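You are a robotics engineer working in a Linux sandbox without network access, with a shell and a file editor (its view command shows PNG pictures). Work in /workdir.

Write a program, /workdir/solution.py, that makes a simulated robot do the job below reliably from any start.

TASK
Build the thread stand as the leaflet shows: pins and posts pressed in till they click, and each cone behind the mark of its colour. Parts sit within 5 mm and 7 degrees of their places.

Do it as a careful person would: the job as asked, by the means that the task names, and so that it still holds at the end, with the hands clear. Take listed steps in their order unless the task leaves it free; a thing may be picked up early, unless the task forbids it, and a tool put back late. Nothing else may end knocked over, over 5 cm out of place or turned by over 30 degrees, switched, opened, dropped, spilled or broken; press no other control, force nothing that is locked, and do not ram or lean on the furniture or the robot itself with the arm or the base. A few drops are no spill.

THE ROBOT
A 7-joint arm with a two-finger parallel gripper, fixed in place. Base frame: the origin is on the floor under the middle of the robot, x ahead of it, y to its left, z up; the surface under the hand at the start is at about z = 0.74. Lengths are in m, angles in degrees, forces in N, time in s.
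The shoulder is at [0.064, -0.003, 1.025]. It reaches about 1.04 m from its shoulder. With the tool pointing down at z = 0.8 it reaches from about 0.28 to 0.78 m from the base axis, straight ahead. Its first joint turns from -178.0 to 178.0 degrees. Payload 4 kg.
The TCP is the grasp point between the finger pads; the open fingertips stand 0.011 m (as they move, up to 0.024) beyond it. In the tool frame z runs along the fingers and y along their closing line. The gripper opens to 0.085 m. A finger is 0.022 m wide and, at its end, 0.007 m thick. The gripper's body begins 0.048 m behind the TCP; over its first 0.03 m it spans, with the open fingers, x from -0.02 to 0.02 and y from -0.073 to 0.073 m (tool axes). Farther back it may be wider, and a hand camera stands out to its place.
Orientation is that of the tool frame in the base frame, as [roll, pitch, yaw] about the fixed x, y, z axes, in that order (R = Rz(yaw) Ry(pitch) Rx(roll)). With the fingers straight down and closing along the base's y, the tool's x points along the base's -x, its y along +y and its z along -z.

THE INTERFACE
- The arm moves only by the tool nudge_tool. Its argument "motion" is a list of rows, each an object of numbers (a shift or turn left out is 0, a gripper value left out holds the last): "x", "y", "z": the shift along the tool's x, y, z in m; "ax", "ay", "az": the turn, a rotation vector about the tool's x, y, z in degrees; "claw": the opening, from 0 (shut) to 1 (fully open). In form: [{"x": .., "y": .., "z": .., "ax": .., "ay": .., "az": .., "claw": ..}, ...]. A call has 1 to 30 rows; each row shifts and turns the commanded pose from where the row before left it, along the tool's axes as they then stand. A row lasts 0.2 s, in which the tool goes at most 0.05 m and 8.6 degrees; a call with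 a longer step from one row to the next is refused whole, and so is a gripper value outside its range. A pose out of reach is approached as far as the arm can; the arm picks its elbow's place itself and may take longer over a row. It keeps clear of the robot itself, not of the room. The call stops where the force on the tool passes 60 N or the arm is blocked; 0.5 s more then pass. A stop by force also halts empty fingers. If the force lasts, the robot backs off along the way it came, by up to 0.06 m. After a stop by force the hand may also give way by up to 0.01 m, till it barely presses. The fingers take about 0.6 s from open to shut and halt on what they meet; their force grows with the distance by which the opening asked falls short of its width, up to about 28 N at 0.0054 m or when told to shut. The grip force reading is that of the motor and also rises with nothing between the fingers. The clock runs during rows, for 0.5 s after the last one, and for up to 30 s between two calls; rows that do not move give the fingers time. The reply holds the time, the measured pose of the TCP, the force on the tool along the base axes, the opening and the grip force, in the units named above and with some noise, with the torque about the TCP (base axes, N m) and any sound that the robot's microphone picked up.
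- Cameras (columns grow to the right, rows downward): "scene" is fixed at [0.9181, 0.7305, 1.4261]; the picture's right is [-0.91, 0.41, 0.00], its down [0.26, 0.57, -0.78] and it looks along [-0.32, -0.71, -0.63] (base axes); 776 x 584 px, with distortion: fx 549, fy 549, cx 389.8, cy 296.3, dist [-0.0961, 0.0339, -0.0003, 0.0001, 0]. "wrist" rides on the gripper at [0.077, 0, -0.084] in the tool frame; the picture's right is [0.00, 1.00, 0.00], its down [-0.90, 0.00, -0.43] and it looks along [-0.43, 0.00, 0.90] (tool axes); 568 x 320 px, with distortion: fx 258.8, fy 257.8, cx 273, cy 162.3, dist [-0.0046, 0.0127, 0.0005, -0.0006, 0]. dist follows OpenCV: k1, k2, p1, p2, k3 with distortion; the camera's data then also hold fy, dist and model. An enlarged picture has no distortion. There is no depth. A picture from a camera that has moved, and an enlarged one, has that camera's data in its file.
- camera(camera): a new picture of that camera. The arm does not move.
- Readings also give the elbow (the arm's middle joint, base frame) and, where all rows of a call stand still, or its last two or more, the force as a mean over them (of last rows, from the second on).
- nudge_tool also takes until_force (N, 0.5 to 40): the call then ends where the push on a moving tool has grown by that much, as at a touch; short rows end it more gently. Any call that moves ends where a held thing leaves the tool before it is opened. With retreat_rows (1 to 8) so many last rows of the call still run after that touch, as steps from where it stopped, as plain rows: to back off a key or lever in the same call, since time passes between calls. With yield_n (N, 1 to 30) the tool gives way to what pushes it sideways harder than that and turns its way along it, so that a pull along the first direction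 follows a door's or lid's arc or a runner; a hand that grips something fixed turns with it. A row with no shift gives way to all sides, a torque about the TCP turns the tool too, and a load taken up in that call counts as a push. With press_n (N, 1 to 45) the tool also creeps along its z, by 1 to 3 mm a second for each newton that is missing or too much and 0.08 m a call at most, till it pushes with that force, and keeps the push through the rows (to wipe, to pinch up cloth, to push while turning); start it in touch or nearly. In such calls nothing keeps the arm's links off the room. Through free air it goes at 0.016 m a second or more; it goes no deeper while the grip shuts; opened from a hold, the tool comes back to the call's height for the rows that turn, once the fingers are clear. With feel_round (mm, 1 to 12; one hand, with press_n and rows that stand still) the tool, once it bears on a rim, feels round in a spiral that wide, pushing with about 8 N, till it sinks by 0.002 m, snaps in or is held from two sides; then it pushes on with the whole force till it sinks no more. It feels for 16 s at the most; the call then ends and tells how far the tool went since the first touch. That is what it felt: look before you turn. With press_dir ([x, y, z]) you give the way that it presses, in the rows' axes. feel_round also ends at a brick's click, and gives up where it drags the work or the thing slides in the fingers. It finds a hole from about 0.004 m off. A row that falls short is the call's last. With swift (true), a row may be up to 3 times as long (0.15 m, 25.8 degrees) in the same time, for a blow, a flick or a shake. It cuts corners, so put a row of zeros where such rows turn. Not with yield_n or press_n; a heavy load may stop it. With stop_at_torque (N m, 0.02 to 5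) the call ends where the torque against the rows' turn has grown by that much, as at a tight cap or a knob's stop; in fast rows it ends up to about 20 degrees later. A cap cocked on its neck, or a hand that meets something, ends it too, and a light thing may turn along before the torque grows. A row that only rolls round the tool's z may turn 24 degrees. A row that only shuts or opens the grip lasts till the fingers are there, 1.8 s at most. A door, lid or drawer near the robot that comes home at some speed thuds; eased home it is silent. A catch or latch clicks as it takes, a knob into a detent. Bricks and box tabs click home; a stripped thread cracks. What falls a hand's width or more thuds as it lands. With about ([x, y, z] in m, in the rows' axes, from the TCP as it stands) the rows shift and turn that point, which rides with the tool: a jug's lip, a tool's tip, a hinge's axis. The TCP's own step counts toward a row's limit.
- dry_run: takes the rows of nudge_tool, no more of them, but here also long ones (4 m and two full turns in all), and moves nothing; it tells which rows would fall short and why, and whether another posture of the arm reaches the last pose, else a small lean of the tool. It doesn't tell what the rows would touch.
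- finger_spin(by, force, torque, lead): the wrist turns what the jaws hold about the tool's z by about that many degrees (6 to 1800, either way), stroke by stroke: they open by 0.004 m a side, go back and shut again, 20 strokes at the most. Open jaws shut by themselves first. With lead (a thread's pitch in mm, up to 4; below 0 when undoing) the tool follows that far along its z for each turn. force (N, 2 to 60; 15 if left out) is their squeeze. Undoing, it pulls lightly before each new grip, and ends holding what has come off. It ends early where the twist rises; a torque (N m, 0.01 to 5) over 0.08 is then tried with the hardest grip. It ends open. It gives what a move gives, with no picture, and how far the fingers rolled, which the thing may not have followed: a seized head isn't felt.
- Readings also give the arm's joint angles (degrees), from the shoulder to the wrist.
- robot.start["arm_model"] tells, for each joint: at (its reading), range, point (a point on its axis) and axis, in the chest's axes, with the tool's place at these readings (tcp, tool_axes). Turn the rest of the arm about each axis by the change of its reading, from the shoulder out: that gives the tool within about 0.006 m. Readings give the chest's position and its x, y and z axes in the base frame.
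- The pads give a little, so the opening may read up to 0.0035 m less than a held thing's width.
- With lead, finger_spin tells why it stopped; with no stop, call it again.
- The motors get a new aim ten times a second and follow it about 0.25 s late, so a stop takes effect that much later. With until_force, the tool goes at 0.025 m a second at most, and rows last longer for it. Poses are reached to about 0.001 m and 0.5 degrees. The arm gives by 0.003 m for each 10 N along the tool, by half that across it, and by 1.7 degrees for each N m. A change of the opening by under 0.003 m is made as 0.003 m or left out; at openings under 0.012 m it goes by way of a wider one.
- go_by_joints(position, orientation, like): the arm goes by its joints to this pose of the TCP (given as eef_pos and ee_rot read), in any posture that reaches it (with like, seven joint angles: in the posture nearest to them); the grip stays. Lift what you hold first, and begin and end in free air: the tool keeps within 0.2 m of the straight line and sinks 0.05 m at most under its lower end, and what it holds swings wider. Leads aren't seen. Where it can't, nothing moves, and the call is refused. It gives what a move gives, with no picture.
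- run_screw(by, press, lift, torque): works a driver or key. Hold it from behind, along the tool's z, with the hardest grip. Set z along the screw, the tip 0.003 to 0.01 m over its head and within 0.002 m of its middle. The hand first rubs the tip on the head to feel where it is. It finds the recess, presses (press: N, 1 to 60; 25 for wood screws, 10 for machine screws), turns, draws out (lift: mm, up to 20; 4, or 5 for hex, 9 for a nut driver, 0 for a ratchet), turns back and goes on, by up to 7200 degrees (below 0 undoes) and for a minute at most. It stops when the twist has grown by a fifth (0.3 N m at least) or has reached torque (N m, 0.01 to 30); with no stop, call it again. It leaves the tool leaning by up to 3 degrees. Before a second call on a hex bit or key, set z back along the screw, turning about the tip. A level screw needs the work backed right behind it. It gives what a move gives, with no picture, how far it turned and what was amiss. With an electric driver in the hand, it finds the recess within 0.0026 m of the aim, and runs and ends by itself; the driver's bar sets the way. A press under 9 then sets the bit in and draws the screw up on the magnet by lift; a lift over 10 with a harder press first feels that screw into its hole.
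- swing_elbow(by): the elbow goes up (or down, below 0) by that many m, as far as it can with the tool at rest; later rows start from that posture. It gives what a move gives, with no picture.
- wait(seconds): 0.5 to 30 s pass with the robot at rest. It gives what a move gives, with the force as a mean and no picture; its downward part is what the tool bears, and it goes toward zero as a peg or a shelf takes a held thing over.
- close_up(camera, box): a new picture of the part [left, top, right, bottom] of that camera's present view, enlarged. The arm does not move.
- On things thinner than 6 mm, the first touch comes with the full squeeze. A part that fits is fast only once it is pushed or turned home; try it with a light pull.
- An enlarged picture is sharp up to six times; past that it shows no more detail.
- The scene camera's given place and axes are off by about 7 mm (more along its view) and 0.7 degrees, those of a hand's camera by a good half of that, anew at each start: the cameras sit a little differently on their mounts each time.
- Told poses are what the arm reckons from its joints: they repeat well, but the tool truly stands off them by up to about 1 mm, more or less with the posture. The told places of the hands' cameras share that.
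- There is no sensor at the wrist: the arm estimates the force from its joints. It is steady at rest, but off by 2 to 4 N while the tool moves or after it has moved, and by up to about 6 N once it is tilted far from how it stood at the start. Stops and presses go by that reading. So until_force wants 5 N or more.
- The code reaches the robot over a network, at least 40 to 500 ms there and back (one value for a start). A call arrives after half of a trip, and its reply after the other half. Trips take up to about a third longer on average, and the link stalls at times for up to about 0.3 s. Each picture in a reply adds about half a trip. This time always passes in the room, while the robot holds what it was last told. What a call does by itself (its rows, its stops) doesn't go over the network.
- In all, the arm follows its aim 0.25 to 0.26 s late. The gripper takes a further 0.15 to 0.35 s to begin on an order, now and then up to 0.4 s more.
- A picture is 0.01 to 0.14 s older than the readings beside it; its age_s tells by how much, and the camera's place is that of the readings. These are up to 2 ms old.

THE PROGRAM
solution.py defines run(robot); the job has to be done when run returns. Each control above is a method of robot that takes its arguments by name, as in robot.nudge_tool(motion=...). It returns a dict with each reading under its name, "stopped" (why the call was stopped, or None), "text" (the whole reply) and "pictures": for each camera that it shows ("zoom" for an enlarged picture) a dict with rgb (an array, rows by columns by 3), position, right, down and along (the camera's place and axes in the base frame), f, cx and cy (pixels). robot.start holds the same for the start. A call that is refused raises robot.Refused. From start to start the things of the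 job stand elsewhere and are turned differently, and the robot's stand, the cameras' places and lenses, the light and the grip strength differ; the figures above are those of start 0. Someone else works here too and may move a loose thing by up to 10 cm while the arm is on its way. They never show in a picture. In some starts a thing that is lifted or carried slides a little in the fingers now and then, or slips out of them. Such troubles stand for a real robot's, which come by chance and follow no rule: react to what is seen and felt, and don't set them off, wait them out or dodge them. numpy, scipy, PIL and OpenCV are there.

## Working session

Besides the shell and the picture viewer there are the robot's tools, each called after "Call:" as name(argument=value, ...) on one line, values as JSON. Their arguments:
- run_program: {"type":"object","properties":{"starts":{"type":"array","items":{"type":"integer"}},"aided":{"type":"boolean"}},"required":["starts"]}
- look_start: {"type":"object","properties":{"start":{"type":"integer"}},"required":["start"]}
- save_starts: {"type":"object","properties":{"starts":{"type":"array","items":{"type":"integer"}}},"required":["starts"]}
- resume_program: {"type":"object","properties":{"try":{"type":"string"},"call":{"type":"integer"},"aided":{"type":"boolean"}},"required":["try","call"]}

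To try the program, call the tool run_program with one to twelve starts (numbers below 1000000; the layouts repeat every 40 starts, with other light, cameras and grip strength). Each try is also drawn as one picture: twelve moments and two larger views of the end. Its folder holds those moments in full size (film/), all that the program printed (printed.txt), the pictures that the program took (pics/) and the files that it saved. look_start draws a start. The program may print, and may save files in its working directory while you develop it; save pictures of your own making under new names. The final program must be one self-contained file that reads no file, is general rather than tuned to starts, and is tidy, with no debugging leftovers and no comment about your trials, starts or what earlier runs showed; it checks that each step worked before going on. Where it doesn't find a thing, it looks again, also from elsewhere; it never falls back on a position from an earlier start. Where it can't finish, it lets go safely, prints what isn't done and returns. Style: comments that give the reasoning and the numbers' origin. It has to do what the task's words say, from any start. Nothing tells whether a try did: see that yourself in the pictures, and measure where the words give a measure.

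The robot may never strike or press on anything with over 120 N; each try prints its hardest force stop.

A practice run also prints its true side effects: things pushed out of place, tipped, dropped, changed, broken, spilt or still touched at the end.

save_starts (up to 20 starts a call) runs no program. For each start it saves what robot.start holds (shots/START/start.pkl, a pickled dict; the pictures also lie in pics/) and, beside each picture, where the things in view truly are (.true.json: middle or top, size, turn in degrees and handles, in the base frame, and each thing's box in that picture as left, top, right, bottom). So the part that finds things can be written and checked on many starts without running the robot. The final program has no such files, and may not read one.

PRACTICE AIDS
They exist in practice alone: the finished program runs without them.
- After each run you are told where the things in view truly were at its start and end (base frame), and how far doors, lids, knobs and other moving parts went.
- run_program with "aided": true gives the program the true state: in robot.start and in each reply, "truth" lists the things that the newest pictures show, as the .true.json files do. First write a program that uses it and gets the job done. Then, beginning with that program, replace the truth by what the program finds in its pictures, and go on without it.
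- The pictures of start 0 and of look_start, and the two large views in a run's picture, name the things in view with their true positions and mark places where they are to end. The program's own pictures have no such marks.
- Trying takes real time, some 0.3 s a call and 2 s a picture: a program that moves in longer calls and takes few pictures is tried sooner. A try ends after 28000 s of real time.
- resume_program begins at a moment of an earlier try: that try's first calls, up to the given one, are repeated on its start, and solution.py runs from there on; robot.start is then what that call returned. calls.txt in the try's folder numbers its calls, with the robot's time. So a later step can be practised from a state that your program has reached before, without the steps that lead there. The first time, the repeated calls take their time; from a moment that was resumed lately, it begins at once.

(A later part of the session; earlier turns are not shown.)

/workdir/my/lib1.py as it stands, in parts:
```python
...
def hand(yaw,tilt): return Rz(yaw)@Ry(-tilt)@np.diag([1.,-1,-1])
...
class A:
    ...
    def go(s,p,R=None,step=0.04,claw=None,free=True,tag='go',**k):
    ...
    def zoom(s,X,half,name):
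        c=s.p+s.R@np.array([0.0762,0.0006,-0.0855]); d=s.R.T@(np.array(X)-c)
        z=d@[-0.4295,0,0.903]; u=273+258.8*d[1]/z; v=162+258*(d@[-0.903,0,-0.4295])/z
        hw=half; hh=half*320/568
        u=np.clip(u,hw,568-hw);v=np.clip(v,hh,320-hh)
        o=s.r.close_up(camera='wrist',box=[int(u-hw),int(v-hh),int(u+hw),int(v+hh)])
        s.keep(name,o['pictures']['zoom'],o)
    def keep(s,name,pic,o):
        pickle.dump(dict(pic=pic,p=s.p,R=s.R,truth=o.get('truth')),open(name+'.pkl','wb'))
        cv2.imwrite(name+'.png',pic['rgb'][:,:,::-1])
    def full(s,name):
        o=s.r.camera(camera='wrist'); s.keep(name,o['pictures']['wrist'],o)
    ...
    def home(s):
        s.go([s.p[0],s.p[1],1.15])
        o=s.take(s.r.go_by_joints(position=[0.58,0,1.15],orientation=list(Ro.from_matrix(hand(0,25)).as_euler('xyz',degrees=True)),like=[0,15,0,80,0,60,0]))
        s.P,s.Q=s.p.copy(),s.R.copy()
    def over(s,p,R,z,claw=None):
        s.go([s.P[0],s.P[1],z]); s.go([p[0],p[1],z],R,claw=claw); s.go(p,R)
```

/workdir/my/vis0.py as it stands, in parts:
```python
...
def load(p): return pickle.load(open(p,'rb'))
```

```bash
cd /workdir; cat solution.py
```

```text
import numpy as np, cv2, pickle, time
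from scipy.spatial.transform import Rotation as Ro
np.set_printoptions(precision=4,suppress=True,linewidth=160)
UP=np.array([0,0,1.])
def Rz(a): return Ro.from_euler('z',a,degrees=True).as_matrix()
def Ry(a): return Ro.from_euler('y',a,degrees=True).as_matrix()
def hand(yaw,tilt): return Rz(yaw)@Ry(-tilt)@np.diag([1.,-1,-1])
def rv(R): return Ro.from_matrix(R).as_rotvec(degrees=True)
def rm(v): return Ro.from_rotvec(v,degrees=True).as_matrix()
def tip(w): return 0.0245-0.0571*(1-np.sqrt(1-((w/2-0.005)/0.0571)**2))
class A:
    def __init__(s,robot):
        s.r=robot; s.take(robot.start); s.P,s.Q=s.p.copy(),s.R.copy(); s.shots=[]
    def take(s,o):
        s.o=o
        if 'eef_pos' in o:
            s.p=np.array(o['eef_pos']); s.R=Ro.from_euler('xyz',o['ee_rot'],degrees=True).as_matrix()
        return o
    def say(s,tag):
        o=s.o
        extra=[l for l in o['text'].split('\n') if l.split(':')[0] not in ('t','eef_pos','ee_rot','contact_force','ft_torque','width','gripper_force','joint angles','elbow','chest position','chest axes',"joints allow a turn about the tool's z of")]
        print(tag,s.p,'e',((s.p-s.P)*1000).round(1),rv(s.R@s.Q.T).round(1),'F',o['contact_force'],'w',o['width'],o['gripper_force'],'j',np.round(o['joint angles']).astype(int),extra or '')
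    def go(s,p,R=None,step=0.04,claw=None,free=True,tag='go',**k):
        R=s.Q if R is None else R
        p=np.array(p,float); d=p-s.P; v=rv(s.Q.T@R)
        n=max(1,int(np.ceil(1.5*max(np.linalg.norm(d)/step,np.linalg.norm(v)/7))))
        if 'until_force' in k: f=np.linspace(0,1,n+1)
        else:
            f=np.linspace(0,1,n+1); f=f*f*(3-2*f)
        rows=[]
        for i in range(n):
            t=(s.Q@rm(v*f[i])).T@d*(f[i+1]-f[i])
            row=dict(zip(('x','y','z','ax','ay','az'),map(float,[*t,*(v*(f[i+1]-f[i]))])))
            if claw is not None: row['claw']=claw/0.085
            rows.append(row)
        for i in range(0,n,30):
            o=s.take(s.r.nudge_tool(motion=rows[i:i+30],**k))
            if o['stopped']: break
        s.P,s.Q=p,R
        s.say(tag)
        if o['stopped']: s.P,s.Q=s.p.copy(),s.R.copy()
        elif free: s.P=s.P+0.4*(s.p-s.P); s.Q=rm(0.4*rv(s.R@s.Q.T))@s.Q
        return o
    def grip(s,w):
        o=s.take(s.r.nudge_tool(motion=[{'claw':w/0.085}])); s.say('grip'); return o
    def zoom(s,X,half,name):
        c=s.p+s.R@np.array([0.0762,0.0006,-0.0855]); d=s.R.T@(np.array(X)-c)
        z=d@[-0.4295,0,0.903]; u=273+258.8*d[1]/z; v=162+258*(d@[-0.903,0,-0.4295])/z
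        hw=half; hh=half*320/568
        u=np.clip(u,hw,568-hw);v=np.clip(v,hh,320-hh)
        o=s.r.close_up(camera='wrist',box=[int(u-hw),int(v-hh),int(u+hw),int(v+hh)])
        s.keep(name,o['pictures']['zoom'],o)
    def keep(s,name,pic,o):
        pickle.dump(dict(pic=pic,p=s.p,R=s.R,truth=o.get('truth')),open(name+'.pkl','wb'))
        cv2.imwrite(name+'.png',pic['rgb'][:,:,::-1])
    def full(s,name):
        o=s.r.camera(camera='wrist'); s.keep(name,o['pictures']['wrist'],o)
    def side(s,X,half,name):
        p=pickle.load(open('/workdir/shots/3/start.pkl','rb'))['pictures']['scene']; d=np.array(X)-p['position']; z=d@p['along']
        u,v=p['cx']+p['f']*(d@p['right'])/z, p['cy']+p['f']*(d@p['down'])/z
        hw=half; hh=half*.75
        u=np.clip(u,hw,776-hw);v=np.clip(v,hh,584-hh)
        o=s.r.close_up(camera='scene',box=[int(u-hw),int(v-hh),int(u+hw),int(v+hh)]); s.keep(name,o['pictures']['zoom'],o)
    def truth(s,name,near=None):
        T=[t for t in s.o['truth'] if name in t['name']]
        if near is not None: T.sort(key=lambda t:np.linalg.norm(np.array(t['centre'][:2])-near[:2]))
        return T
    def tell(s,name,near):
        T=s.truth(name,near)
        if T: print('   TRUE',name,T[0]['centre'],T[0]['foot_top_z'],T[0]['tilt'],T[0]['yaw'])
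    def home(s):
        s.go([s.p[0],s.p[1],1.15])
        o=s.take(s.r.go_by_joints(position=[0.58,0,1.15],orientation=list(Ro.from_matrix(hand(0,25)).as_euler('xyz',degrees=True)),like=[0,15,0,80,0,60,0]))
        s.P,s.Q=s.p.copy(),s.R.copy()
    def over(s,p,R,z,claw=None):
        s.go([s.P[0],s.P[1],z]); s.go([p[0],p[1],z],R,claw=claw); s.go(p,R)
class W(A):
    known=None; held=None; rel=None; LOG=None
    def log(s,*x): print(*x,file=s.LOG,flush=True)
    def take(s,o):
        A.take(s,o)
        if s.known is None:
            s.known=[dict(t) for t in o['truth']]; s.LOG=open('events.txt','w')
        seen=[]
        for n in set(t['name'] for t in o['truth']):
            new=[t for t in o['truth'] if t['name']==n]; old=[k for k in s.known if k['name']==n]
            if len(new)>len(old): s.known+= [dict(t) for t in new[len(old):]]; old=[k for k in s.known if k['name']==n]
            from scipy.optimize import linear_sum_assignment as L
            ex=lambda k: s.p+s.R@s.rel if k is s.held else np.array(k['centre'])
            C=np.array([[np.linalg.norm(ex(k)-t['centre'])**.5 for k in old] for t in new])
            for i,j in zip(*L(C)):
                t,k=new[i],old[j]; d=np.array(t['centre'])-ex(k)
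                if np.linalg.norm(d)>0.0028 or abs(t['tilt']-k['tilt'])>2:
                    s.log(o['t'],'HELD' if k is s.held else 'loose',n,k['centre'],'->',t['centre'],'d',(d*1e3).round(),'tilt',k['tilt'],t['tilt'],'yaw',k['yaw'],t['yaw'],'tcp',s.p,'w',o['width'],o['stopped'],[l for l in o['text'].split('\n') if 'heard' in l])
                    if k is s.held: s.rel=s.R.T@(np.array(t['centre'])-s.p)
                k.update(t)
        return o
    def hold(s,k): s.held=k; s.rel=s.R.T@(np.array(k['centre'])-s.p)
    def say(s,tag): pass
def run(robot):
    a=W(robot)
    try: job(a)
    except StopIteration: pass
    print(open('events.txt').read()[:600])
def job(a):
    a.home()
    find=lambda n:[k for k in a.known if k['name'].endswith(n) and not k.get('done')]
    base=find('base')[0]
    a.go([0.62,0,1.0],hand(0,25))
    b=np.array(base['centre']); x=b[0]+0.045
    a.go([x+0.02,b[1],0.80],hand(0,17)); a.go([x+0.02,b[1],0.7565],step=0.015)
    a.hold(base)
    a.go([x+0.008,b[1],0.7565],hand(0,14),step=0.01,free=False)
    a.go([0.775,b[1],0.750],hand(0,3),step=0.008,free=False)
    a.go([0.735,b[1],0.750],hand(0,-2),step=0.008,free=False)
    a.held=None
    a.go(a.p+[0.008,0,0.0],step=0.01,free=False); a.go(a.p+[0.0,0,0.05]); a.go([0.66,0,0.92],hand(0,15))
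    a.log('--- pulled',base['centre'],base['yaw'])
    def hole(y): return np.array([*base['centre'][:2],0.762])+Rz(base['yaw']-90)@[-0.004,y,0]
    def foot(k): return np.array([*k['centre'][:2],k['foot_top_z'][0]])
    def press():
        xy=a.p[:2].copy(); F=0
        for k in range(16):
            a.go(a.P-[*(0.8*(a.p[:2]-xy)),0.003],step=0.005,free=False); F=max(F,a.o['contact_force'][2])
            if a.o['contact_force'][2]>42 or 'snap' in a.o['text']: break
        a.log('press',F,'snap' in a.o['text'])
        a.go([*xy,a.p[2]],step=.01,free=False)
    def tight():
        if a.o['width']<0.003 or a.held['tilt']>10: a.log('LOST'); a.go(a.p+[0,0,0.02]); a.full('lost'); a.r.camera(camera='scene'); raise StopIteration
    def place(name,gz,R0,R1,w,y,z,seat,entry,back):
        k=find(name)[0]; off=np.array([0,0,tip(w)-back])
        for i in range(3):
            X=foot(k); G=X+[0,0,gz]-R0@off
            a.over(G+[0,0,0.06],R0,z if i==0 else a.P[2],claw=max(0.04,w+0.014))
            if np.linalg.norm(foot(k)-X)<0.002: break
        a.go(G,step=0.015); a.grip(0); a.hold(k)
        a.go(G+[0,0,0.04],step=0.01); tight()
        for i in range(3):
            H=hole(y); rel=a.R.T@(foot(k)-a.p); T=np.array([H[0],H[1],entry+0.008])-R1@rel
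            a.over(T,R1,max(z,T[2]) if i==0 else T[2]); tight()
            if np.linalg.norm(foot(k)[:2]-hole(y)[:2])<0.0012: break
        a.go(T-[0,0,entry+0.008-seat+0.01],step=0.007,until_force=6)
        if w<0.015: press()
        a.held=None; k['done']=1
        a.grip(max(0.04,w+0.012)); a.go(T+[0,0,0.0 if w>0.025 else 0.05])
        a.log('--- placed',name,(foot(k)-hole(y)).round(3),k['tilt'])
    for y in (0.078,0,-0.078): place('pin',0.1,hand(15,15),hand(0,15),0.008,y,1.0,0.748,0.762,0.024)
    for y in (0.078,0,-0.078): place('saucer',0.0095,hand(-70,35),hand(0,35),0.054,y,0.92,0.762,0.873,0.008)
    for y in (0.078,0,-0.078): place('holder',0.024,hand(75,32),hand(0,32),0.033,y,0.94,0.773,0.873,0.014)
    for c,y in (('red',-0.078),('yellow',0),('blue',0.078)): place(c+' overlocker cone',0.085,hand(45 if c!='blue' else 30,25),hand(0,25),0.044,y,1.0,0.773,0.873,0.014)
    for y in (0.135,-0.135): place('post',0.202,hand(-25,20),hand(0,20),0.01,y,1.11,0.748,0.762,0.024)
    g=find('guide')[0]
    place('guide',0.005,hand(g['yaw']%360-180,15),hand(base['yaw']-180,15),0.022,0,1.03,0.963,0.981,0.008)
```

```bash
cd /workdir; for s in 100 102 104 105 106 107 108; do echo == $s; tail -n +4 runs/012_start$s/events.txt | grep -v '^---\|^press' | cut -c1-170 | head -12; done; cat my/vis0.py my/t1.py my/t2.py
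```

```text
== 100
292.4 HELD red overlocker cone [0.668, 0.335, 0.963] -> [0.686, -0.088, 0.959] d [ 0. -0. -3.] tilt 0 0 yaw 88.0 45.0 tcp [ 0.6828 -0.0883  0.9995] w 0.0412 None []
389.6 HELD tall post [0.686, 0.125, 0.865] -> [0.686, 0.125, 0.865] d [-3. -0.  8.] tilt 0 0 yaw 111.0 111.0 tcp [0.6865 0.1246 0.9436] w 0.01 None []
393.1 HELD tall post [0.686, 0.125, 0.865] -> [0.686, 0.125, 0.865] d [ 1.  0. 12.] tilt 0 0 yaw 111.0 111.0 tcp [0.6848 0.1246 0.9313] w 0.01 None []
395.7 HELD tall post [0.686, 0.125, 0.865] -> [0.686, 0.125, 0.865] d [-1. -0.  8.] tilt 0 0 yaw 111.0 111.0 tcp [0.6853 0.1247 0.9232] w 0.01 None []
427.8 HELD tall post [0.686, -0.145, 0.865] -> [0.686, -0.145, 0.865] d [-4. -0.  9.] tilt 0 0 yaw 115.0 115.0 tcp [ 0.6891 -0.1451  0.9421] w 0.01 None []
429.9 HELD tall post [0.686, -0.145, 0.865] -> [0.686, -0.145, 0.865] d [-0. -0.  4.] tilt 0 0 yaw 115.0 115.0 tcp [ 0.6885 -0.1451  0.9386] w 0.0096 None []
432.1 HELD tall post [0.686, -0.145, 0.865] -> [0.686, -0.145, 0.865] d [0. 0. 4.] tilt 0 0 yaw 115.0 115.0 tcp [ 0.6876 -0.1452  0.9343] w 0.01 None []
432.9 HELD tall post [0.686, -0.145, 0.865] -> [0.685, -0.145, 0.865] d [-0.  0.  3.] tilt 0 0 yaw 115.0 115.0 tcp [ 0.6865 -0.1453  0.9309] w 0.01 None []
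433.8 HELD tall post [0.685, -0.145, 0.865] -> [0.685, -0.145, 0.865] d [ 1. -0.  4.] tilt 0 0 yaw 115.0 115.0 tcp [ 0.6857 -0.1451  0.9265] w 0.01 None []
== 102
83.7 HELD spool pin [0.57, 0.186, 0.81] -> [0.57, 0.186, 0.833] d [  0.  -0. -17.] tilt 0 0 yaw 90.0 90.0 tcp [0.5699 0.1866 0.8887] w 0.0076 None []
164.5 loose tall post [0.69, -0.305, 0.864] -> [0.695, -0.307, 0.864] d [ 5. -2.  0.] tilt 0 0 yaw 90.0 90.0 tcp [ 0.5674 -0.2191  0.7712] w 0.0533 None []
164.5 loose tall post [0.59, -0.305, 0.864] -> [0.595, -0.307, 0.864] d [ 5. -2.  0.] tilt 0 0 yaw 90.0 90.0 tcp [ 0.5674 -0.2191  0.7712] w 0.0533 None []
164.5 loose felted saucer [0.57, -0.225, 0.753] -> [0.571, -0.228, 0.753] d [ 1. -3.  0.] tilt 0 0 yaw 90.0 90.0 tcp [ 0.5674 -0.2191  0.7712] w 0.0533 None []
164.5 loose thread guide [0.66, -0.365, 0.761] -> [0.665, -0.367, 0.761] d [ 5. -2.  0.] tilt 0 0 yaw 180.0 180.0 tcp [ 0.5674 -0.2191  0.7712] w 0.0533 None []
== 104
== 105
125.5 HELD spool pin [0.688, -0.088, 0.811] -> [0.686, -0.088, 0.811] d [ 0.  0. 12.] tilt 2 1 yaw 75.0 75.0 tcp [ 0.6849 -0.0879  0.8382] w 0.0076 None []
128.9 HELD spool pin [0.688, -0.088, 0.811] -> [0.687, -0.088, 0.811] d [-0.  0.  9.] tilt 1 0 yaw 75.0 75.0 tcp [ 0.6863 -0.0882  0.8291] w 0.0076 None []
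133.3 HELD spool pin [0.689, -0.088, 0.811] -> [0.687, -0.088, 0.811] d [ 0. -0. 11.] tilt 2 0 yaw 75.0 75.0 tcp [ 0.6858 -0.0881  0.8178] w 0.0076 None []
499.4 HELD tall post [0.687, -0.145, 0.865] -> [0.687, -0.146, 0.865] d [-2. -1.  8.] tilt 0 0 yaw 115.0 115.0 tcp [ 0.6878 -0.1455  0.9427] w 0.0101 None []
502.8 HELD tall post [0.687, -0.146, 0.865] -> [0.687, -0.145, 0.865] d [ 1.  1. 10.] tilt 0 0 yaw 115.0 115.0 tcp [ 0.6867 -0.1453  0.9331] w 0.0101 None []
507.2 HELD tall post [0.687, -0.146, 0.865] -> [0.687, -0.146, 0.865] d [ 0. -1. 12.] tilt 0 0 yaw 115.0 115.0 tcp [ 0.6867 -0.1455  0.921 ] w 0.0101 None []
== 106
339.0 HELD blue overlocker cone [0.685, 0.068, 0.963] -> [0.687, 0.068, 0.93] d [ 1.  1. -6.] tilt 0 2 yaw 60.0 58.0 tcp [0.6823 0.0668 0.9732] w 0.0415 None []
373.2 HELD tall post [0.687, 0.125, 0.865] -> [0.687, 0.125, 0.865] d [-1.  0.  3.] tilt 0 0 yaw 115.0 115.0 tcp [0.6868 0.1239 0.947 ] w 0.0099 None []
374.7 HELD tall post [0.687, 0.125, 0.865] -> [0.687, 0.125, 0.865] d [-1. -0.  3.] tilt 0 0 yaw 115.0 115.0 tcp [0.687  0.1239 0.944 ] w 0.0099 None []
375.5 HELD tall post [0.687, 0.125, 0.865] -> [0.686, 0.125, 0.865] d [-1. -0.  6.] tilt 0 0 yaw 115.0 115.0 tcp [0.687  0.124  0.9381] w 0.0099 None []
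377.0 HELD tall post [0.686, 0.125, 0.865] -> [0.686, 0.125, 0.865] d [0. 0. 6.] tilt 0 0 yaw 115.0 115.0 tcp [0.6865 0.1238 0.9319] w 0.0099 None []
378.5 HELD tall post [0.686, 0.125, 0.865] -> [0.686, 0.125, 0.865] d [0. 0. 5.] tilt 0 0 yaw 115.0 115.0 tcp [0.6863 0.1237 0.9266] w 0.0099 None []
380.0 HELD tall post [0.687, 0.125, 0.865] -> [0.686, 0.125, 0.865] d [-0. -0.  5.] tilt 0 0 yaw 115.0 115.0 tcp [0.6864 0.1238 0.9212] w 0.0099 None []
== 107
160.9 loose thread guide [0.66, -0.365, 0.761] -> [0.663, -0.366, 0.761] d [ 3. -1.  0.] tilt 0 0 yaw 180.0 180.0 tcp [ 0.5688 -0.2184  0.7708] w 0.0532 None []
160.9 loose tall post [0.69, -0.305, 0.864] -> [0.696, -0.306, 0.864] d [ 6. -1.  0.] tilt 0 0 yaw 90.0 90.0 tcp [ 0.5688 -0.2184  0.7708] w 0.0532 None []
160.9 loose tall post [0.59, -0.305, 0.864] -> [0.596, -0.306, 0.864] d [ 6. -1.  0.] tilt 0 0 yaw 90.0 90.0 tcp [ 0.5688 -0.2184  0.7708] w 0.0532 None []
405.0 HELD tall post [0.686, -0.145, 0.865] -> [0.686, -0.145, 0.865] d [-4.  0.  9.] tilt 0 0 yaw 114.0 114.0 tcp [ 0.689  -0.1461  0.9427] w 0.01 None []
407.0 HELD tall post [0.686, -0.145, 0.865] -> [0.686, -0.145, 0.865] d [-1. -0.  3.] tilt 0 0 yaw 114.0 114.0 tcp [ 0.6887 -0.146   0.9398] w 0.01 None []
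408.9 HELD tall post [0.686, -0.145, 0.865] -> [0.686, -0.145, 0.865] d [0. 0. 5.] tilt 0 0 yaw 114.0 114.0 tcp [ 0.6879 -0.1462  0.9351] w 0.01 None []
409.7 HELD tall post [0.686, -0.145, 0.865] -> [0.685, -0.145, 0.865] d [-0. -0.  3.] tilt 0 0 yaw 114.0 114.0 tcp [ 0.6871 -0.146   0.9322] w 0.01 None []
410.5 HELD tall post [0.685, -0.145, 0.865] -> [0.685, -0.145, 0.865] d [0. 0. 4.] tilt 0 0 yaw 114.0 114.0 tcp [ 0.6868 -0.146   0.9283] w 0.01 None []
411.3 HELD tall post [0.685, -0.145, 0.865] -> [0.686, -0.145, 0.865] d [1. 0. 3.] tilt 0 0 yaw 114.0 114.0 tcp [ 0.6867 -0.146   0.9252] w 0.01 None []
== 108
410.8 HELD tall post [0.687, 0.125, 0.865] -> [0.687, 0.125, 0.865] d [-0. -0.  8.] tilt 0 0 yaw 114.0 114.0 tcp [0.6864 0.1255 0.9443] w 0.0099 None []
413.9 HELD tall post [0.687, 0.125, 0.865] -> [0.687, 0.125, 0.865] d [-0. -0.  9.] tilt 0 0 yaw 114.0 114.0 tcp [0.6865 0.1256 0.9357] w 0.0099 None []
417.0 HELD tall post [0.687, 0.125, 0.865] -> [0.687, 0.125, 0.865] d [1. 0. 9.] tilt 0 0 yaw 114.0 114.0 tcp [0.6858 0.1255 0.9269] w 0.0099 None []
420.2 HELD tall post [0.687, 0.125, 0.865] -> [0.687, 0.125, 0.865] d [0. 0. 9.] tilt 0 0 yaw 114.0 114.0 tcp [0.6858 0.1255 0.9175] w 0.0099 None []
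import numpy as np, cv2, pickle
from scipy.spatial.transform import Rotation as Ro
from scipy.optimize import least_squares
from scipy import ndimage as ndi
np.set_printoptions(precision=4,suppress=True,linewidth=160)
class View:
    def __init__(s,pic,mount=np.zeros(6)):
        s.pic=pic; s.rgb=pic['rgb'].astype(np.float32); s.set(mount)
        s.f=np.array([pic['f'],pic.get('fy',pic['f'])]); s.c=np.array([pic['cx'],pic['cy']])
        s.dist=np.array(pic.get('dist',np.zeros(5)),float)
    def set(s,m):
        A=np.array([s.pic['right'],s.pic['down'],s.pic['along']]).T
        U,_,V=np.linalg.svd(A);A=U@V
        s.o=np.array(s.pic['position'])+A@m[:3]; s.A=A@Ro.from_rotvec(m[3:]).as_matrix()
    def px(s,X):
        d=(np.asarray(X)-s.o)@s.A; q=d[...,:2]/d[...,2:]
        k1,k2,p1,p2,k3=s.dist; x,y=q[...,0],q[...,1]; r=x*x+y*y; g=1+r*(k1+r*(k2+r*k3))
        q=np.stack([x*g+2*p1*x*y+p2*(r+2*x*x),y*g+p1*(r+2*y*y)+2*p2*x*y],-1)
        return q*s.f+s.c
    def hit(s,uv,z):
        q=cv2.undistortPoints(((np.asarray(uv,float)-s.c)/s.f).reshape(-1,1,2),np.eye(3),s.dist).reshape(-1,2)
        d=np.c_[q,np.ones(len(q))]@s.A.T
        return (s.o+d*((z-s.o[2])/d[:,2:])).squeeze()
    def at(s,X):
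        uv=s.px(X).astype(np.float32)
        return cv2.remap(s.rgb,uv[...,0],uv[...,1],cv2.INTER_LINEAR)
    def plan(s,c,half,res):
        g=np.arange(-half,half+res/2,res); X=np.zeros((len(g),len(g),3))+c
        X[...,0]+=g[:,None];X[...,1]+=g[None]
        return s.at(X),X
def ring(v,c,r,span,sign=0,n=48):
    c=np.array(c,float)
    a=np.arange(n)*2*np.pi/n; e=np.c_[np.cos(a),np.sin(a),0*a]
    for it in range(3):
        t=np.linspace(-span,span,41)
        I=v.at(c+e[:,None]*(r+t)[None,:,None])
        G=ndi.gaussian_filter1d(I,1.5,axis=1,order=1)
        G=np.linalg.norm(G,axis=2) if not sign else sign*G.sum(2)
        k=np.clip(G.argmax(1),1,39);i=np.arange(n)
        den=G[i,k-1]-2*G[i,k]+G[i,k+1]
        rr=r+t[k]+np.clip(.5*(G[i,k-1]-G[i,k+1])/np.minimum(den,-1e-6),-1,1)*(t[1]-t[0])
        P=(c+e*rr[:,None])[:,:2]
        f=least_squares(lambda q:(np.linalg.norm(P-q[:2],axis=1)-q[2])*1e3,[*c[:2],r],loss='cauchy',f_scale=.15,x_scale=1e-3)
        c[:2]=f.x[:2];r=f.x[2];span*=.7
    return c,r,np.mean(np.abs(f.fun)<.3)
def load(p): return pickle.load(open(p,'rb'))
from vis0 import *
r='/workdir/runs/009_start3/'
ys=[-.133,-.077,0,.077,.133]
obs=[]
for n in ['over','cal0','cal1','cal2','cal3']:
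    v=View(load(r+n+'.pkl')['pic'])
    for i,y in enumerate(ys):
        c=np.array([.746,-.01+y,.762])
        im,X=v.plan(c,.012,.0005); g=ndi.gaussian_filter(im.sum(2),5)-ndi.gaussian_filter(im.sum(2),12); k=np.unravel_index(g.argmin(),g.shape)
        c,rad,q=ring(v,X[k],.005,.003,1)
        print(n,c,round(rad*1e3,2),q)
        if q>.6: obs.append((v,i,v.px(c)))
def res(p):
    out=[]
    for v,i,uv in obs:
        v.set(p[:6]); out.append(v.px([p[6+2*i],p[7+2*i],.762])-uv)
    return np.r_[np.ravel(out),p[:3]/.004*.2,p[3:6]/.007*.2]
f=least_squares(res,np.r_[np.zeros(6),np.ravel([[.746,y-.01] for y in ys])],x_scale=1e-3)
print(f.x[:3]*1e3,np.degrees(f.x[3:6]));print(f.x[6:].reshape(-1,2));print(f.fun[:-6].reshape(-1,2).round(2).T)
print(np.sqrt(np.diag(np.linalg.inv(f.jac.T@f.jac)))*.2*1e3)
np.save('m3.npy',f.x[:6])
from vis0 import *
import json
from lib1 import hand,tip
def hand_balls(w):
    t=tip(w); B=[]
    def line(a,b,r,n):
        B.extend([*p,r] for p in np.linspace(a,b,n))
    for s in (-1,1):
        y=w/2
        for x in (-1,1):
            line([x*.007,s*(y+.004),t-.004],[x*.007,s*(y+.004),t-.036],.004,6)
            line([x*.007,s*(y+.023),t-.046],[x*.007,s*(.046+.23*w),-.06-.2*w],.008,6)
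            line([x*.012,s*(y+.008),t-.046],[x*.012,s*.013,-.075],.008,6)
        line([0,s*(y+.007),t-.012],[0,s*(y+.012),t-.04],.007,4)
    line([0,-.022,-.068],[0,.022,-.068],.02,3)
    line([0,0,-.105],[0,0,-.135],.04,3)
    line([0,0,-.16],[0,0,-.28],.046,5)
    line([0,0,-.31],[0,0,-.31],.07,1)
    line([.085,0,-.099],[.085,0,-.099],.023,1)
    line([.05,0,-.105],[.065,0,-.105],.011,2)
    line([-.048,0,-.088],[-.048,0,-.102],.02,2)
    line([.055,-.03,-.155],[.055,.03,-.155],.02,4)
    return np.array(B)
if __name__=='__main__':
  out=[]
  for n,R,w in [('007',hand(-45,25),.085),('010',hand(45,25),.085),('012',hand(45,25),.0256)]:
    r='/workdir/runs/005_start3/pics/'+n+'_zoom'
    pic=json.load(open(r+'.json'));im=cv2.imread(r+'.png');pic['rgb']=im
    v=View(pic); im=cv2.convertScaleAbs(im,alpha=1.6,beta=25)
    B=hand_balls(w);X=B[:,:3]@R.T+[.66,0,1]
    off=v.px([.59,-.305,.981])-[86,247]
    for x,b in zip(X,B):
        u=v.px(x)-off;cv2.circle(im,(int(u[0]),int(u[1])),int(b[3]*v.f[0]/((x-v.o)@v.A[:,2])),(0,255,0),1)
    out.append(im[:,60:620])
  cv2.imwrite('v.png',np.hstack(out))
  r='/workdir/runs/009_start3/'
  m=np.load('m3.npy')
  for n,bx in (('cal0',.746),('cal3',.746),('base',.686)):
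    v=View(load(r+n+'.pkl')['pic'],m)
    H=np.array([ring(v,[bx,-.011+y,.762],.005,.003,1)[0] for y in (-.1345,-.0777,0,.0777,.1345)])
    def edge(p,d):
        t=np.linspace(-.004,.004,161);P=np.array(p)+t[:,None,None]*np.array(d)+np.linspace(-.01,.01,9)[None,:,None]*np.cross(d,[0,0,1])
        g=np.abs(ndi.gaussian_filter1d(v.at(P).sum(2).mean(1),8,order=1));return np.array(p)@d+t[g.argmax()]
    print(n,H[:,1]-H[2,1],H[:,0].mean(),'ends',edge([bx,.141,.762],[0,1,0])-H[2,1],edge([bx,-.163,.762],[0,1,0])-H[2,1],'sides',edge([bx+.049,.03,.762],[1,0,0])-H[2,0],edge([bx-.041,.03,.762],[1,0,0])-H[2,0])
  v=View(load(r+'pinlook.pkl')['pic'],m)
  print(ring(v,v.hit([278,225],.873),.0025,.001,-1), ring(v,v.hit([278,58],.771),.011,.002))
```

View /workdir/start0/pics/000_scene.png

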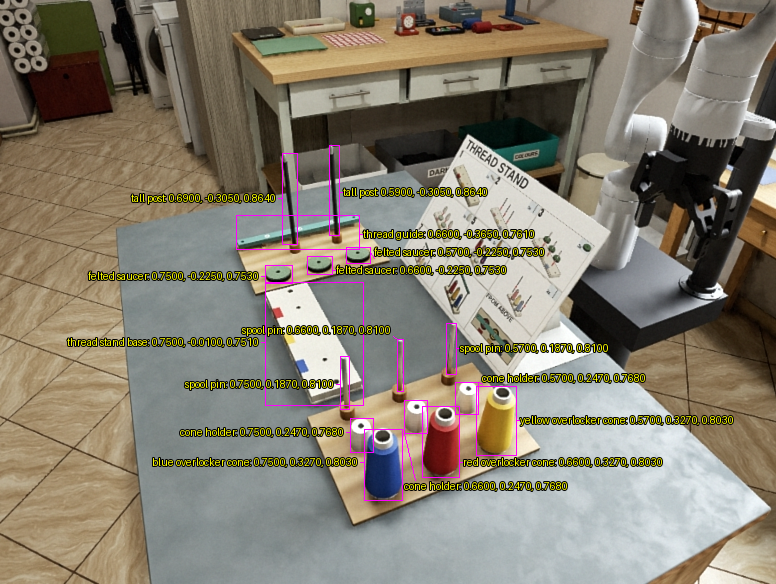

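```bash
cd /workdir/my; ls ../runs/011_start3/*.png ../runs/009_start3/*.png | xargs -n1 basename | tr '\n' ' '; cat mont.py; python mont.py a.png 8 240 $(for i in $(seq 0 39); do ls ../shots/$i/pics/*scene.png; done); python - <<'E'
import pickle
d=pickle.load(open('/workdir/runs/009_start3/pinlook.pkl','rb'));print(d['pic']['rgb'].shape,{k:v for k,v in d['pic'].items() if k!='rgb'});print(d['truth'][0])
E
```

```text
base.png cal0.png cal1.png cal2.png cal3.png film.png over.png overL.png overR.png pingrip.png pinhover.png pinlook.png pinside.png pintip.png cone0held.png cone0hover.png cone0look.png cone0side.png cone1held.png cone1hover.png cone1look.png cone1side.png cone2held.png cone2hover.png cone2look.png cone2side.png end.png film.png guideheld.png guidelook.png guideside.png holder0held.png holder0hover.png holder0look.png holder0side.png holder1held.png holder1hover.png holder1look.png holder1side.png holder2held.png holder2hover.png holder2look.png holder2side.png pin0held.png pin0look.png pin1held.png pin1look.png pin2held.png pin2look.png post0held.png post0look.png post1held.png post1look.png saucer0held.png saucer0hover.png saucer0look.png saucer0side.png saucer1held.png saucer1hover.png saucer1look.png saucer1side.png saucer2held.png saucer2hover.png saucer2look.png saucer2side.png import sys,cv2,numpy as np,glob
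# usage: mont.py out cols width files...
out,cols,w=sys.argv[1],int(sys.argv[2]),int(sys.argv[3]);fs=sys.argv[4:]
I=[]
for f in fs:
    im=cv2.imread(f);im=cv2.resize(im,(w,int(im.shape[0]*w/im.shape[1])),interpolation=cv2.INTER_AREA if w<im.shape[1] else cv2.INTER_CUBIC)
    cv2.putText(im,f.split('/')[-1][:-4],(3,14),0,0.5,(255,0,255),1);I.append(im)
rows=[]
for k in range(0,len(I),cols):
    r=I[k:k+cols];h=max(i.shape[0] for i in r)
    r=[np.vstack([i,np.zeros((h-i.shape[0],w,3),np.uint8)]) for i in r]+[np.zeros((h,w,3),np.uint8)]*(cols-len(r))
    rows.append(np.hstack(r))
cv2.imwrite(out,np.vstack(rows))
(319, 568, 3) {'position': array([0.8004, 0.1997, 1.0209]), 'right': array([ 2.598e-01, -9.657e-01,  2.000e-04]), 'down': array([-0.9495, -0.2554,  0.1825]), 'along': array([-0.1762, -0.0476, -0.9833]), 'f': 1208.8, 'cx': 288.5, 'cy': 29.5, 'age_s': 0.091}
{'name': 'thread stand base', 'centre': [0.69, -0.01, 0.751], 'size': [0.304, 0.09, 0.022], 'yaw': 90.0, 'tilt': 0, 'foot_top_z': [0.74, 0.762]}
```

View /workdir/my/a.png

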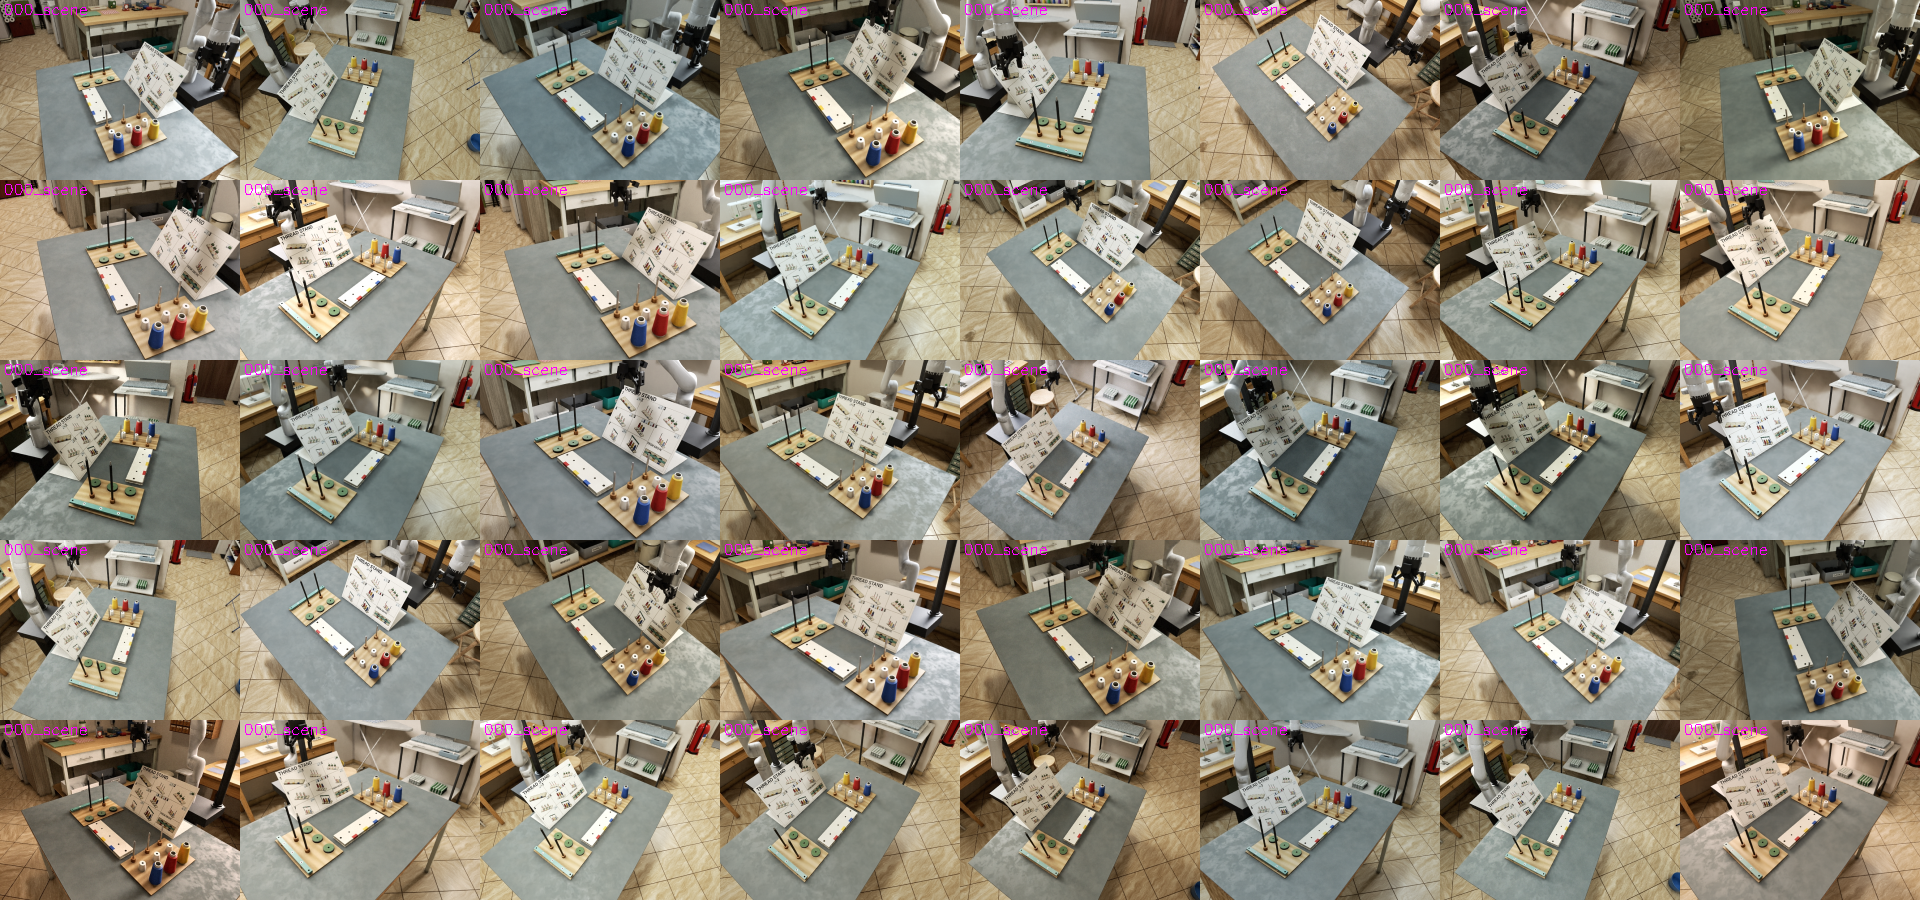

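```bash
cd /workdir/my; r=../runs/011_start3; q=../runs/009_start3; python mont.py a.png 4 480 $q/over.png $q/overL.png $q/overR.png $q/base.png $r/pin1look.png $r/pin1held.png $q/pinhover.png $q/pintip.png $r/saucer1look.png $r/saucer1held.png $r/saucer1hover.png $r/holder1look.png $r/holder1held.png $r/holder1hover.png $r/cone1look.png $r/cone1held.png $r/post1look.png $r/post1held.png $r/guidelook.png $r/guideheld.png
```

```text
(no output)
```

View /workdir/my/a.png

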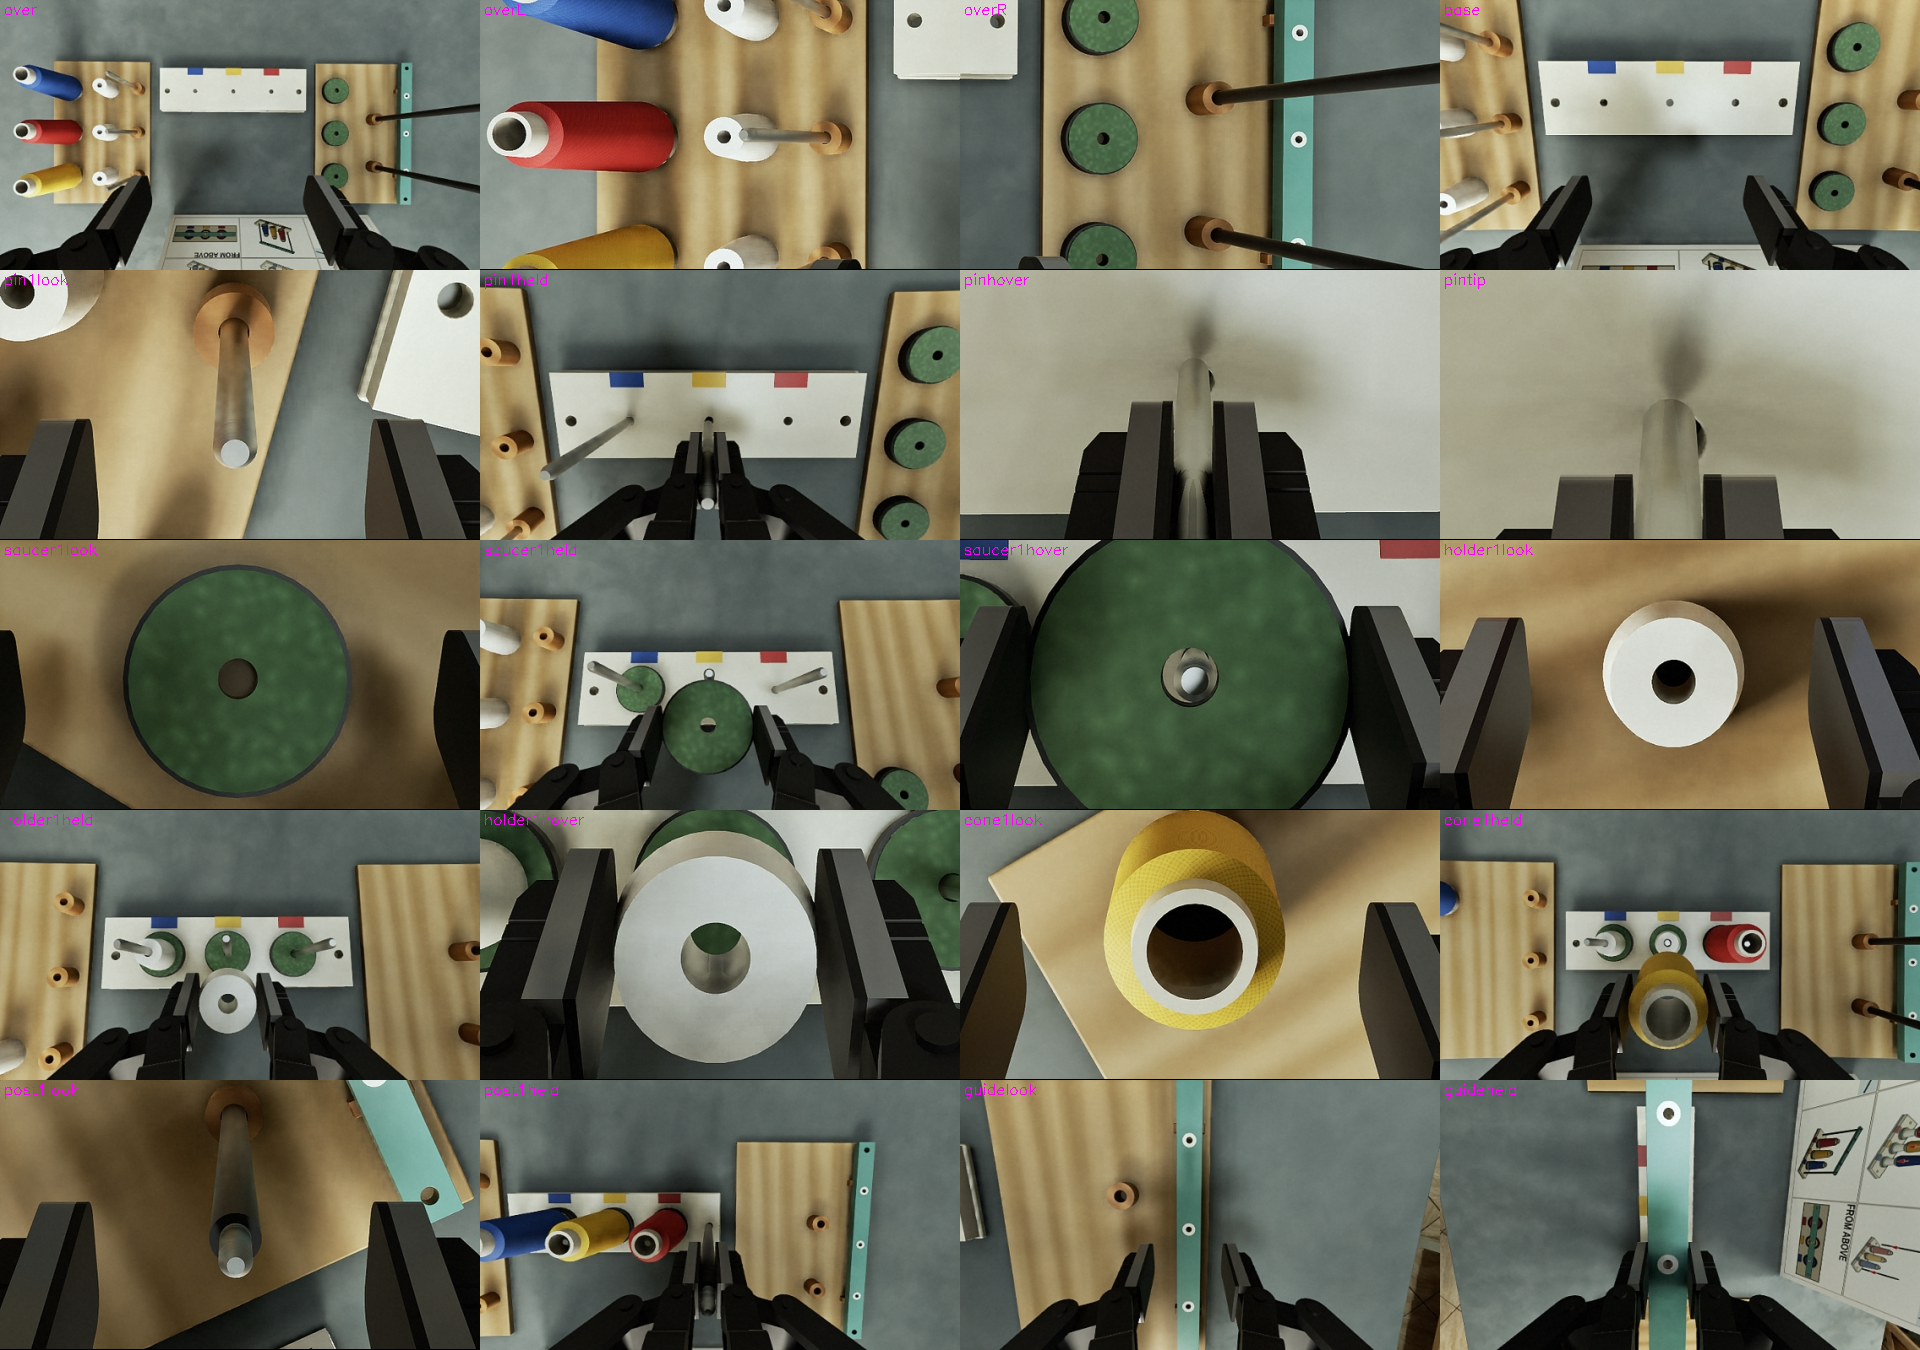

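```bash
cd /workdir/my; cat > d1.py <<'E'
def run(robot):
    a=A(robot); a.say=lambda t:None
    T=list(robot.start['truth'])
    a.home()
    def box(n,b):
        o=a.r.close_up(camera='wrist',box=b); a.keep(n,o['pictures']['zoom'],o)
    for n,y in (('sL',.28),('sR',-.28),('sC',0)):
        a.go([0.55,y,1.14],hand(0,25),claw=.085); box(n,[95,0,473,213])
    a.full('fC')
    f=lambda n:[np.array(k['centre']) for k in T if k['name'].endswith(n)]
    b=f('base')[0]
    for i,(yaw,tilt,d) in enumerate([(0,25,[-.05,0,.88]),(55,35,[-.03,-.03,.94]),(-55,35,[-.03,.03,.94]),(0,10,[-.08,0,.94])]):
        a.go([b[0]+d[0],b[1]+d[1],d[2]],hand(yaw,tilt)); a.full('cal%d'%i)
    for n,k,top,gz,R,half in [('pin',1,.873,.848,hand(15,15),70),('holder',1,.788,.772,hand(75,32),70),('red overlocker cone',0,.858,.833,hand(45,25),80),('saucer',1,.759,.757,hand(-70,30),80),('post',0,.981,.95,hand(-25,20),70),('guide',0,.766,.761,hand(0,15),200)]:
        X=f(n)[k]; 
        a.over(np.array([X[0],X[1],gz+.05])-R@[0,0,.005],R,1.08,claw=.075)
        a.zoom([X[0],X[1],top-(.04 if n in('pin','post') else 0)],half,n.split()[-1])
    a.go([a.p[0],a.p[1],1.08])
    print(robot.dry_run(motion=[{'x':.05},{'az':170},{'x':.6}]))
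E
cat lib1.py d1.py > ../solution.py; cat last.sh; python - <<'E'
import pickle
s=pickle.load(open('/workdir/shots/3/start.pkl','rb'))
print(s['text'][-900:]); print(s['arm_model']); print([k for k in s])
E
```

```text
ls -d /workdir/runs/* | tail -1
t: 0.0
eef_pos: [0.4568, -0.0526, 1.0666]
ee_rot: [-180.0, 0.1, 179.9]
contact_force: [0.3, 0.0, 0.0]
ft_torque: [0.01, 0.06, -0.01]
width: 0.0852
gripper_force: 0.0
joint angles: [119.1, -42.5, 81.2, 90.0, 42.2, 95.8, 144.3]
elbow: [0.205, -0.2389, 1.339]
chest position: [0.0, -0.0001, 1.0248]
chest axes: [[1.0, -0.0004, 0.0], [0.0004, 1.0, 0.0], [0.0, 0.0, 1.0]]
{'at': [119.1, -42.46, 81.21, 90.03, 42.16, 95.77, 144.33], 'range': [[-175.0, 175.0], [-126.0, 126.0], [-175.0, 175.0], [2.0, 145.0], [-175.0, 175.0], [-117.0, 117.0], [-175.0, 175.0]], 'point': [[0.06, 0.0, -0.1284], [0.0647, 0.0026, 0.0], [0.1394, -0.1184, 0.1552], [0.2053, -0.2389, 0.3146], [0.3707, -0.1145, 0.3403], [0.4563, -0.053, 0.3512], [0.4565, -0.0527, 0.1837]], 'axis': [[0.0, 0.0, 1.0], [-0.8737, -0.4864, 0.0], [-0.3284, 0.5899, -0.7377], [-0.4881, 0.5627, 0.6672], [-0.8085, -0.5795, -0.1027], [-0.5825, 0.8128, -0.0007], [-0.0022, -0.0008, 1.0]], 'slides': [False, False, False, False, False, False, False], 'tcp': [0.4569, -0.0526, 0.0417], 'tool_axes': [[-1.0, 0.0008, -0.0022], [0.0008, 1.0, 0.0008], [0.0022, 0.0008, -1.0]]}
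['stopped', 'text', 't', 'eef_pos', 'ee_rot', 'contact_force', 'ft_torque', 'width', 'gripper_force', 'joint angles', 'elbow', 'chest position', 'chest axes', 'pictures', 'arm_model']
```

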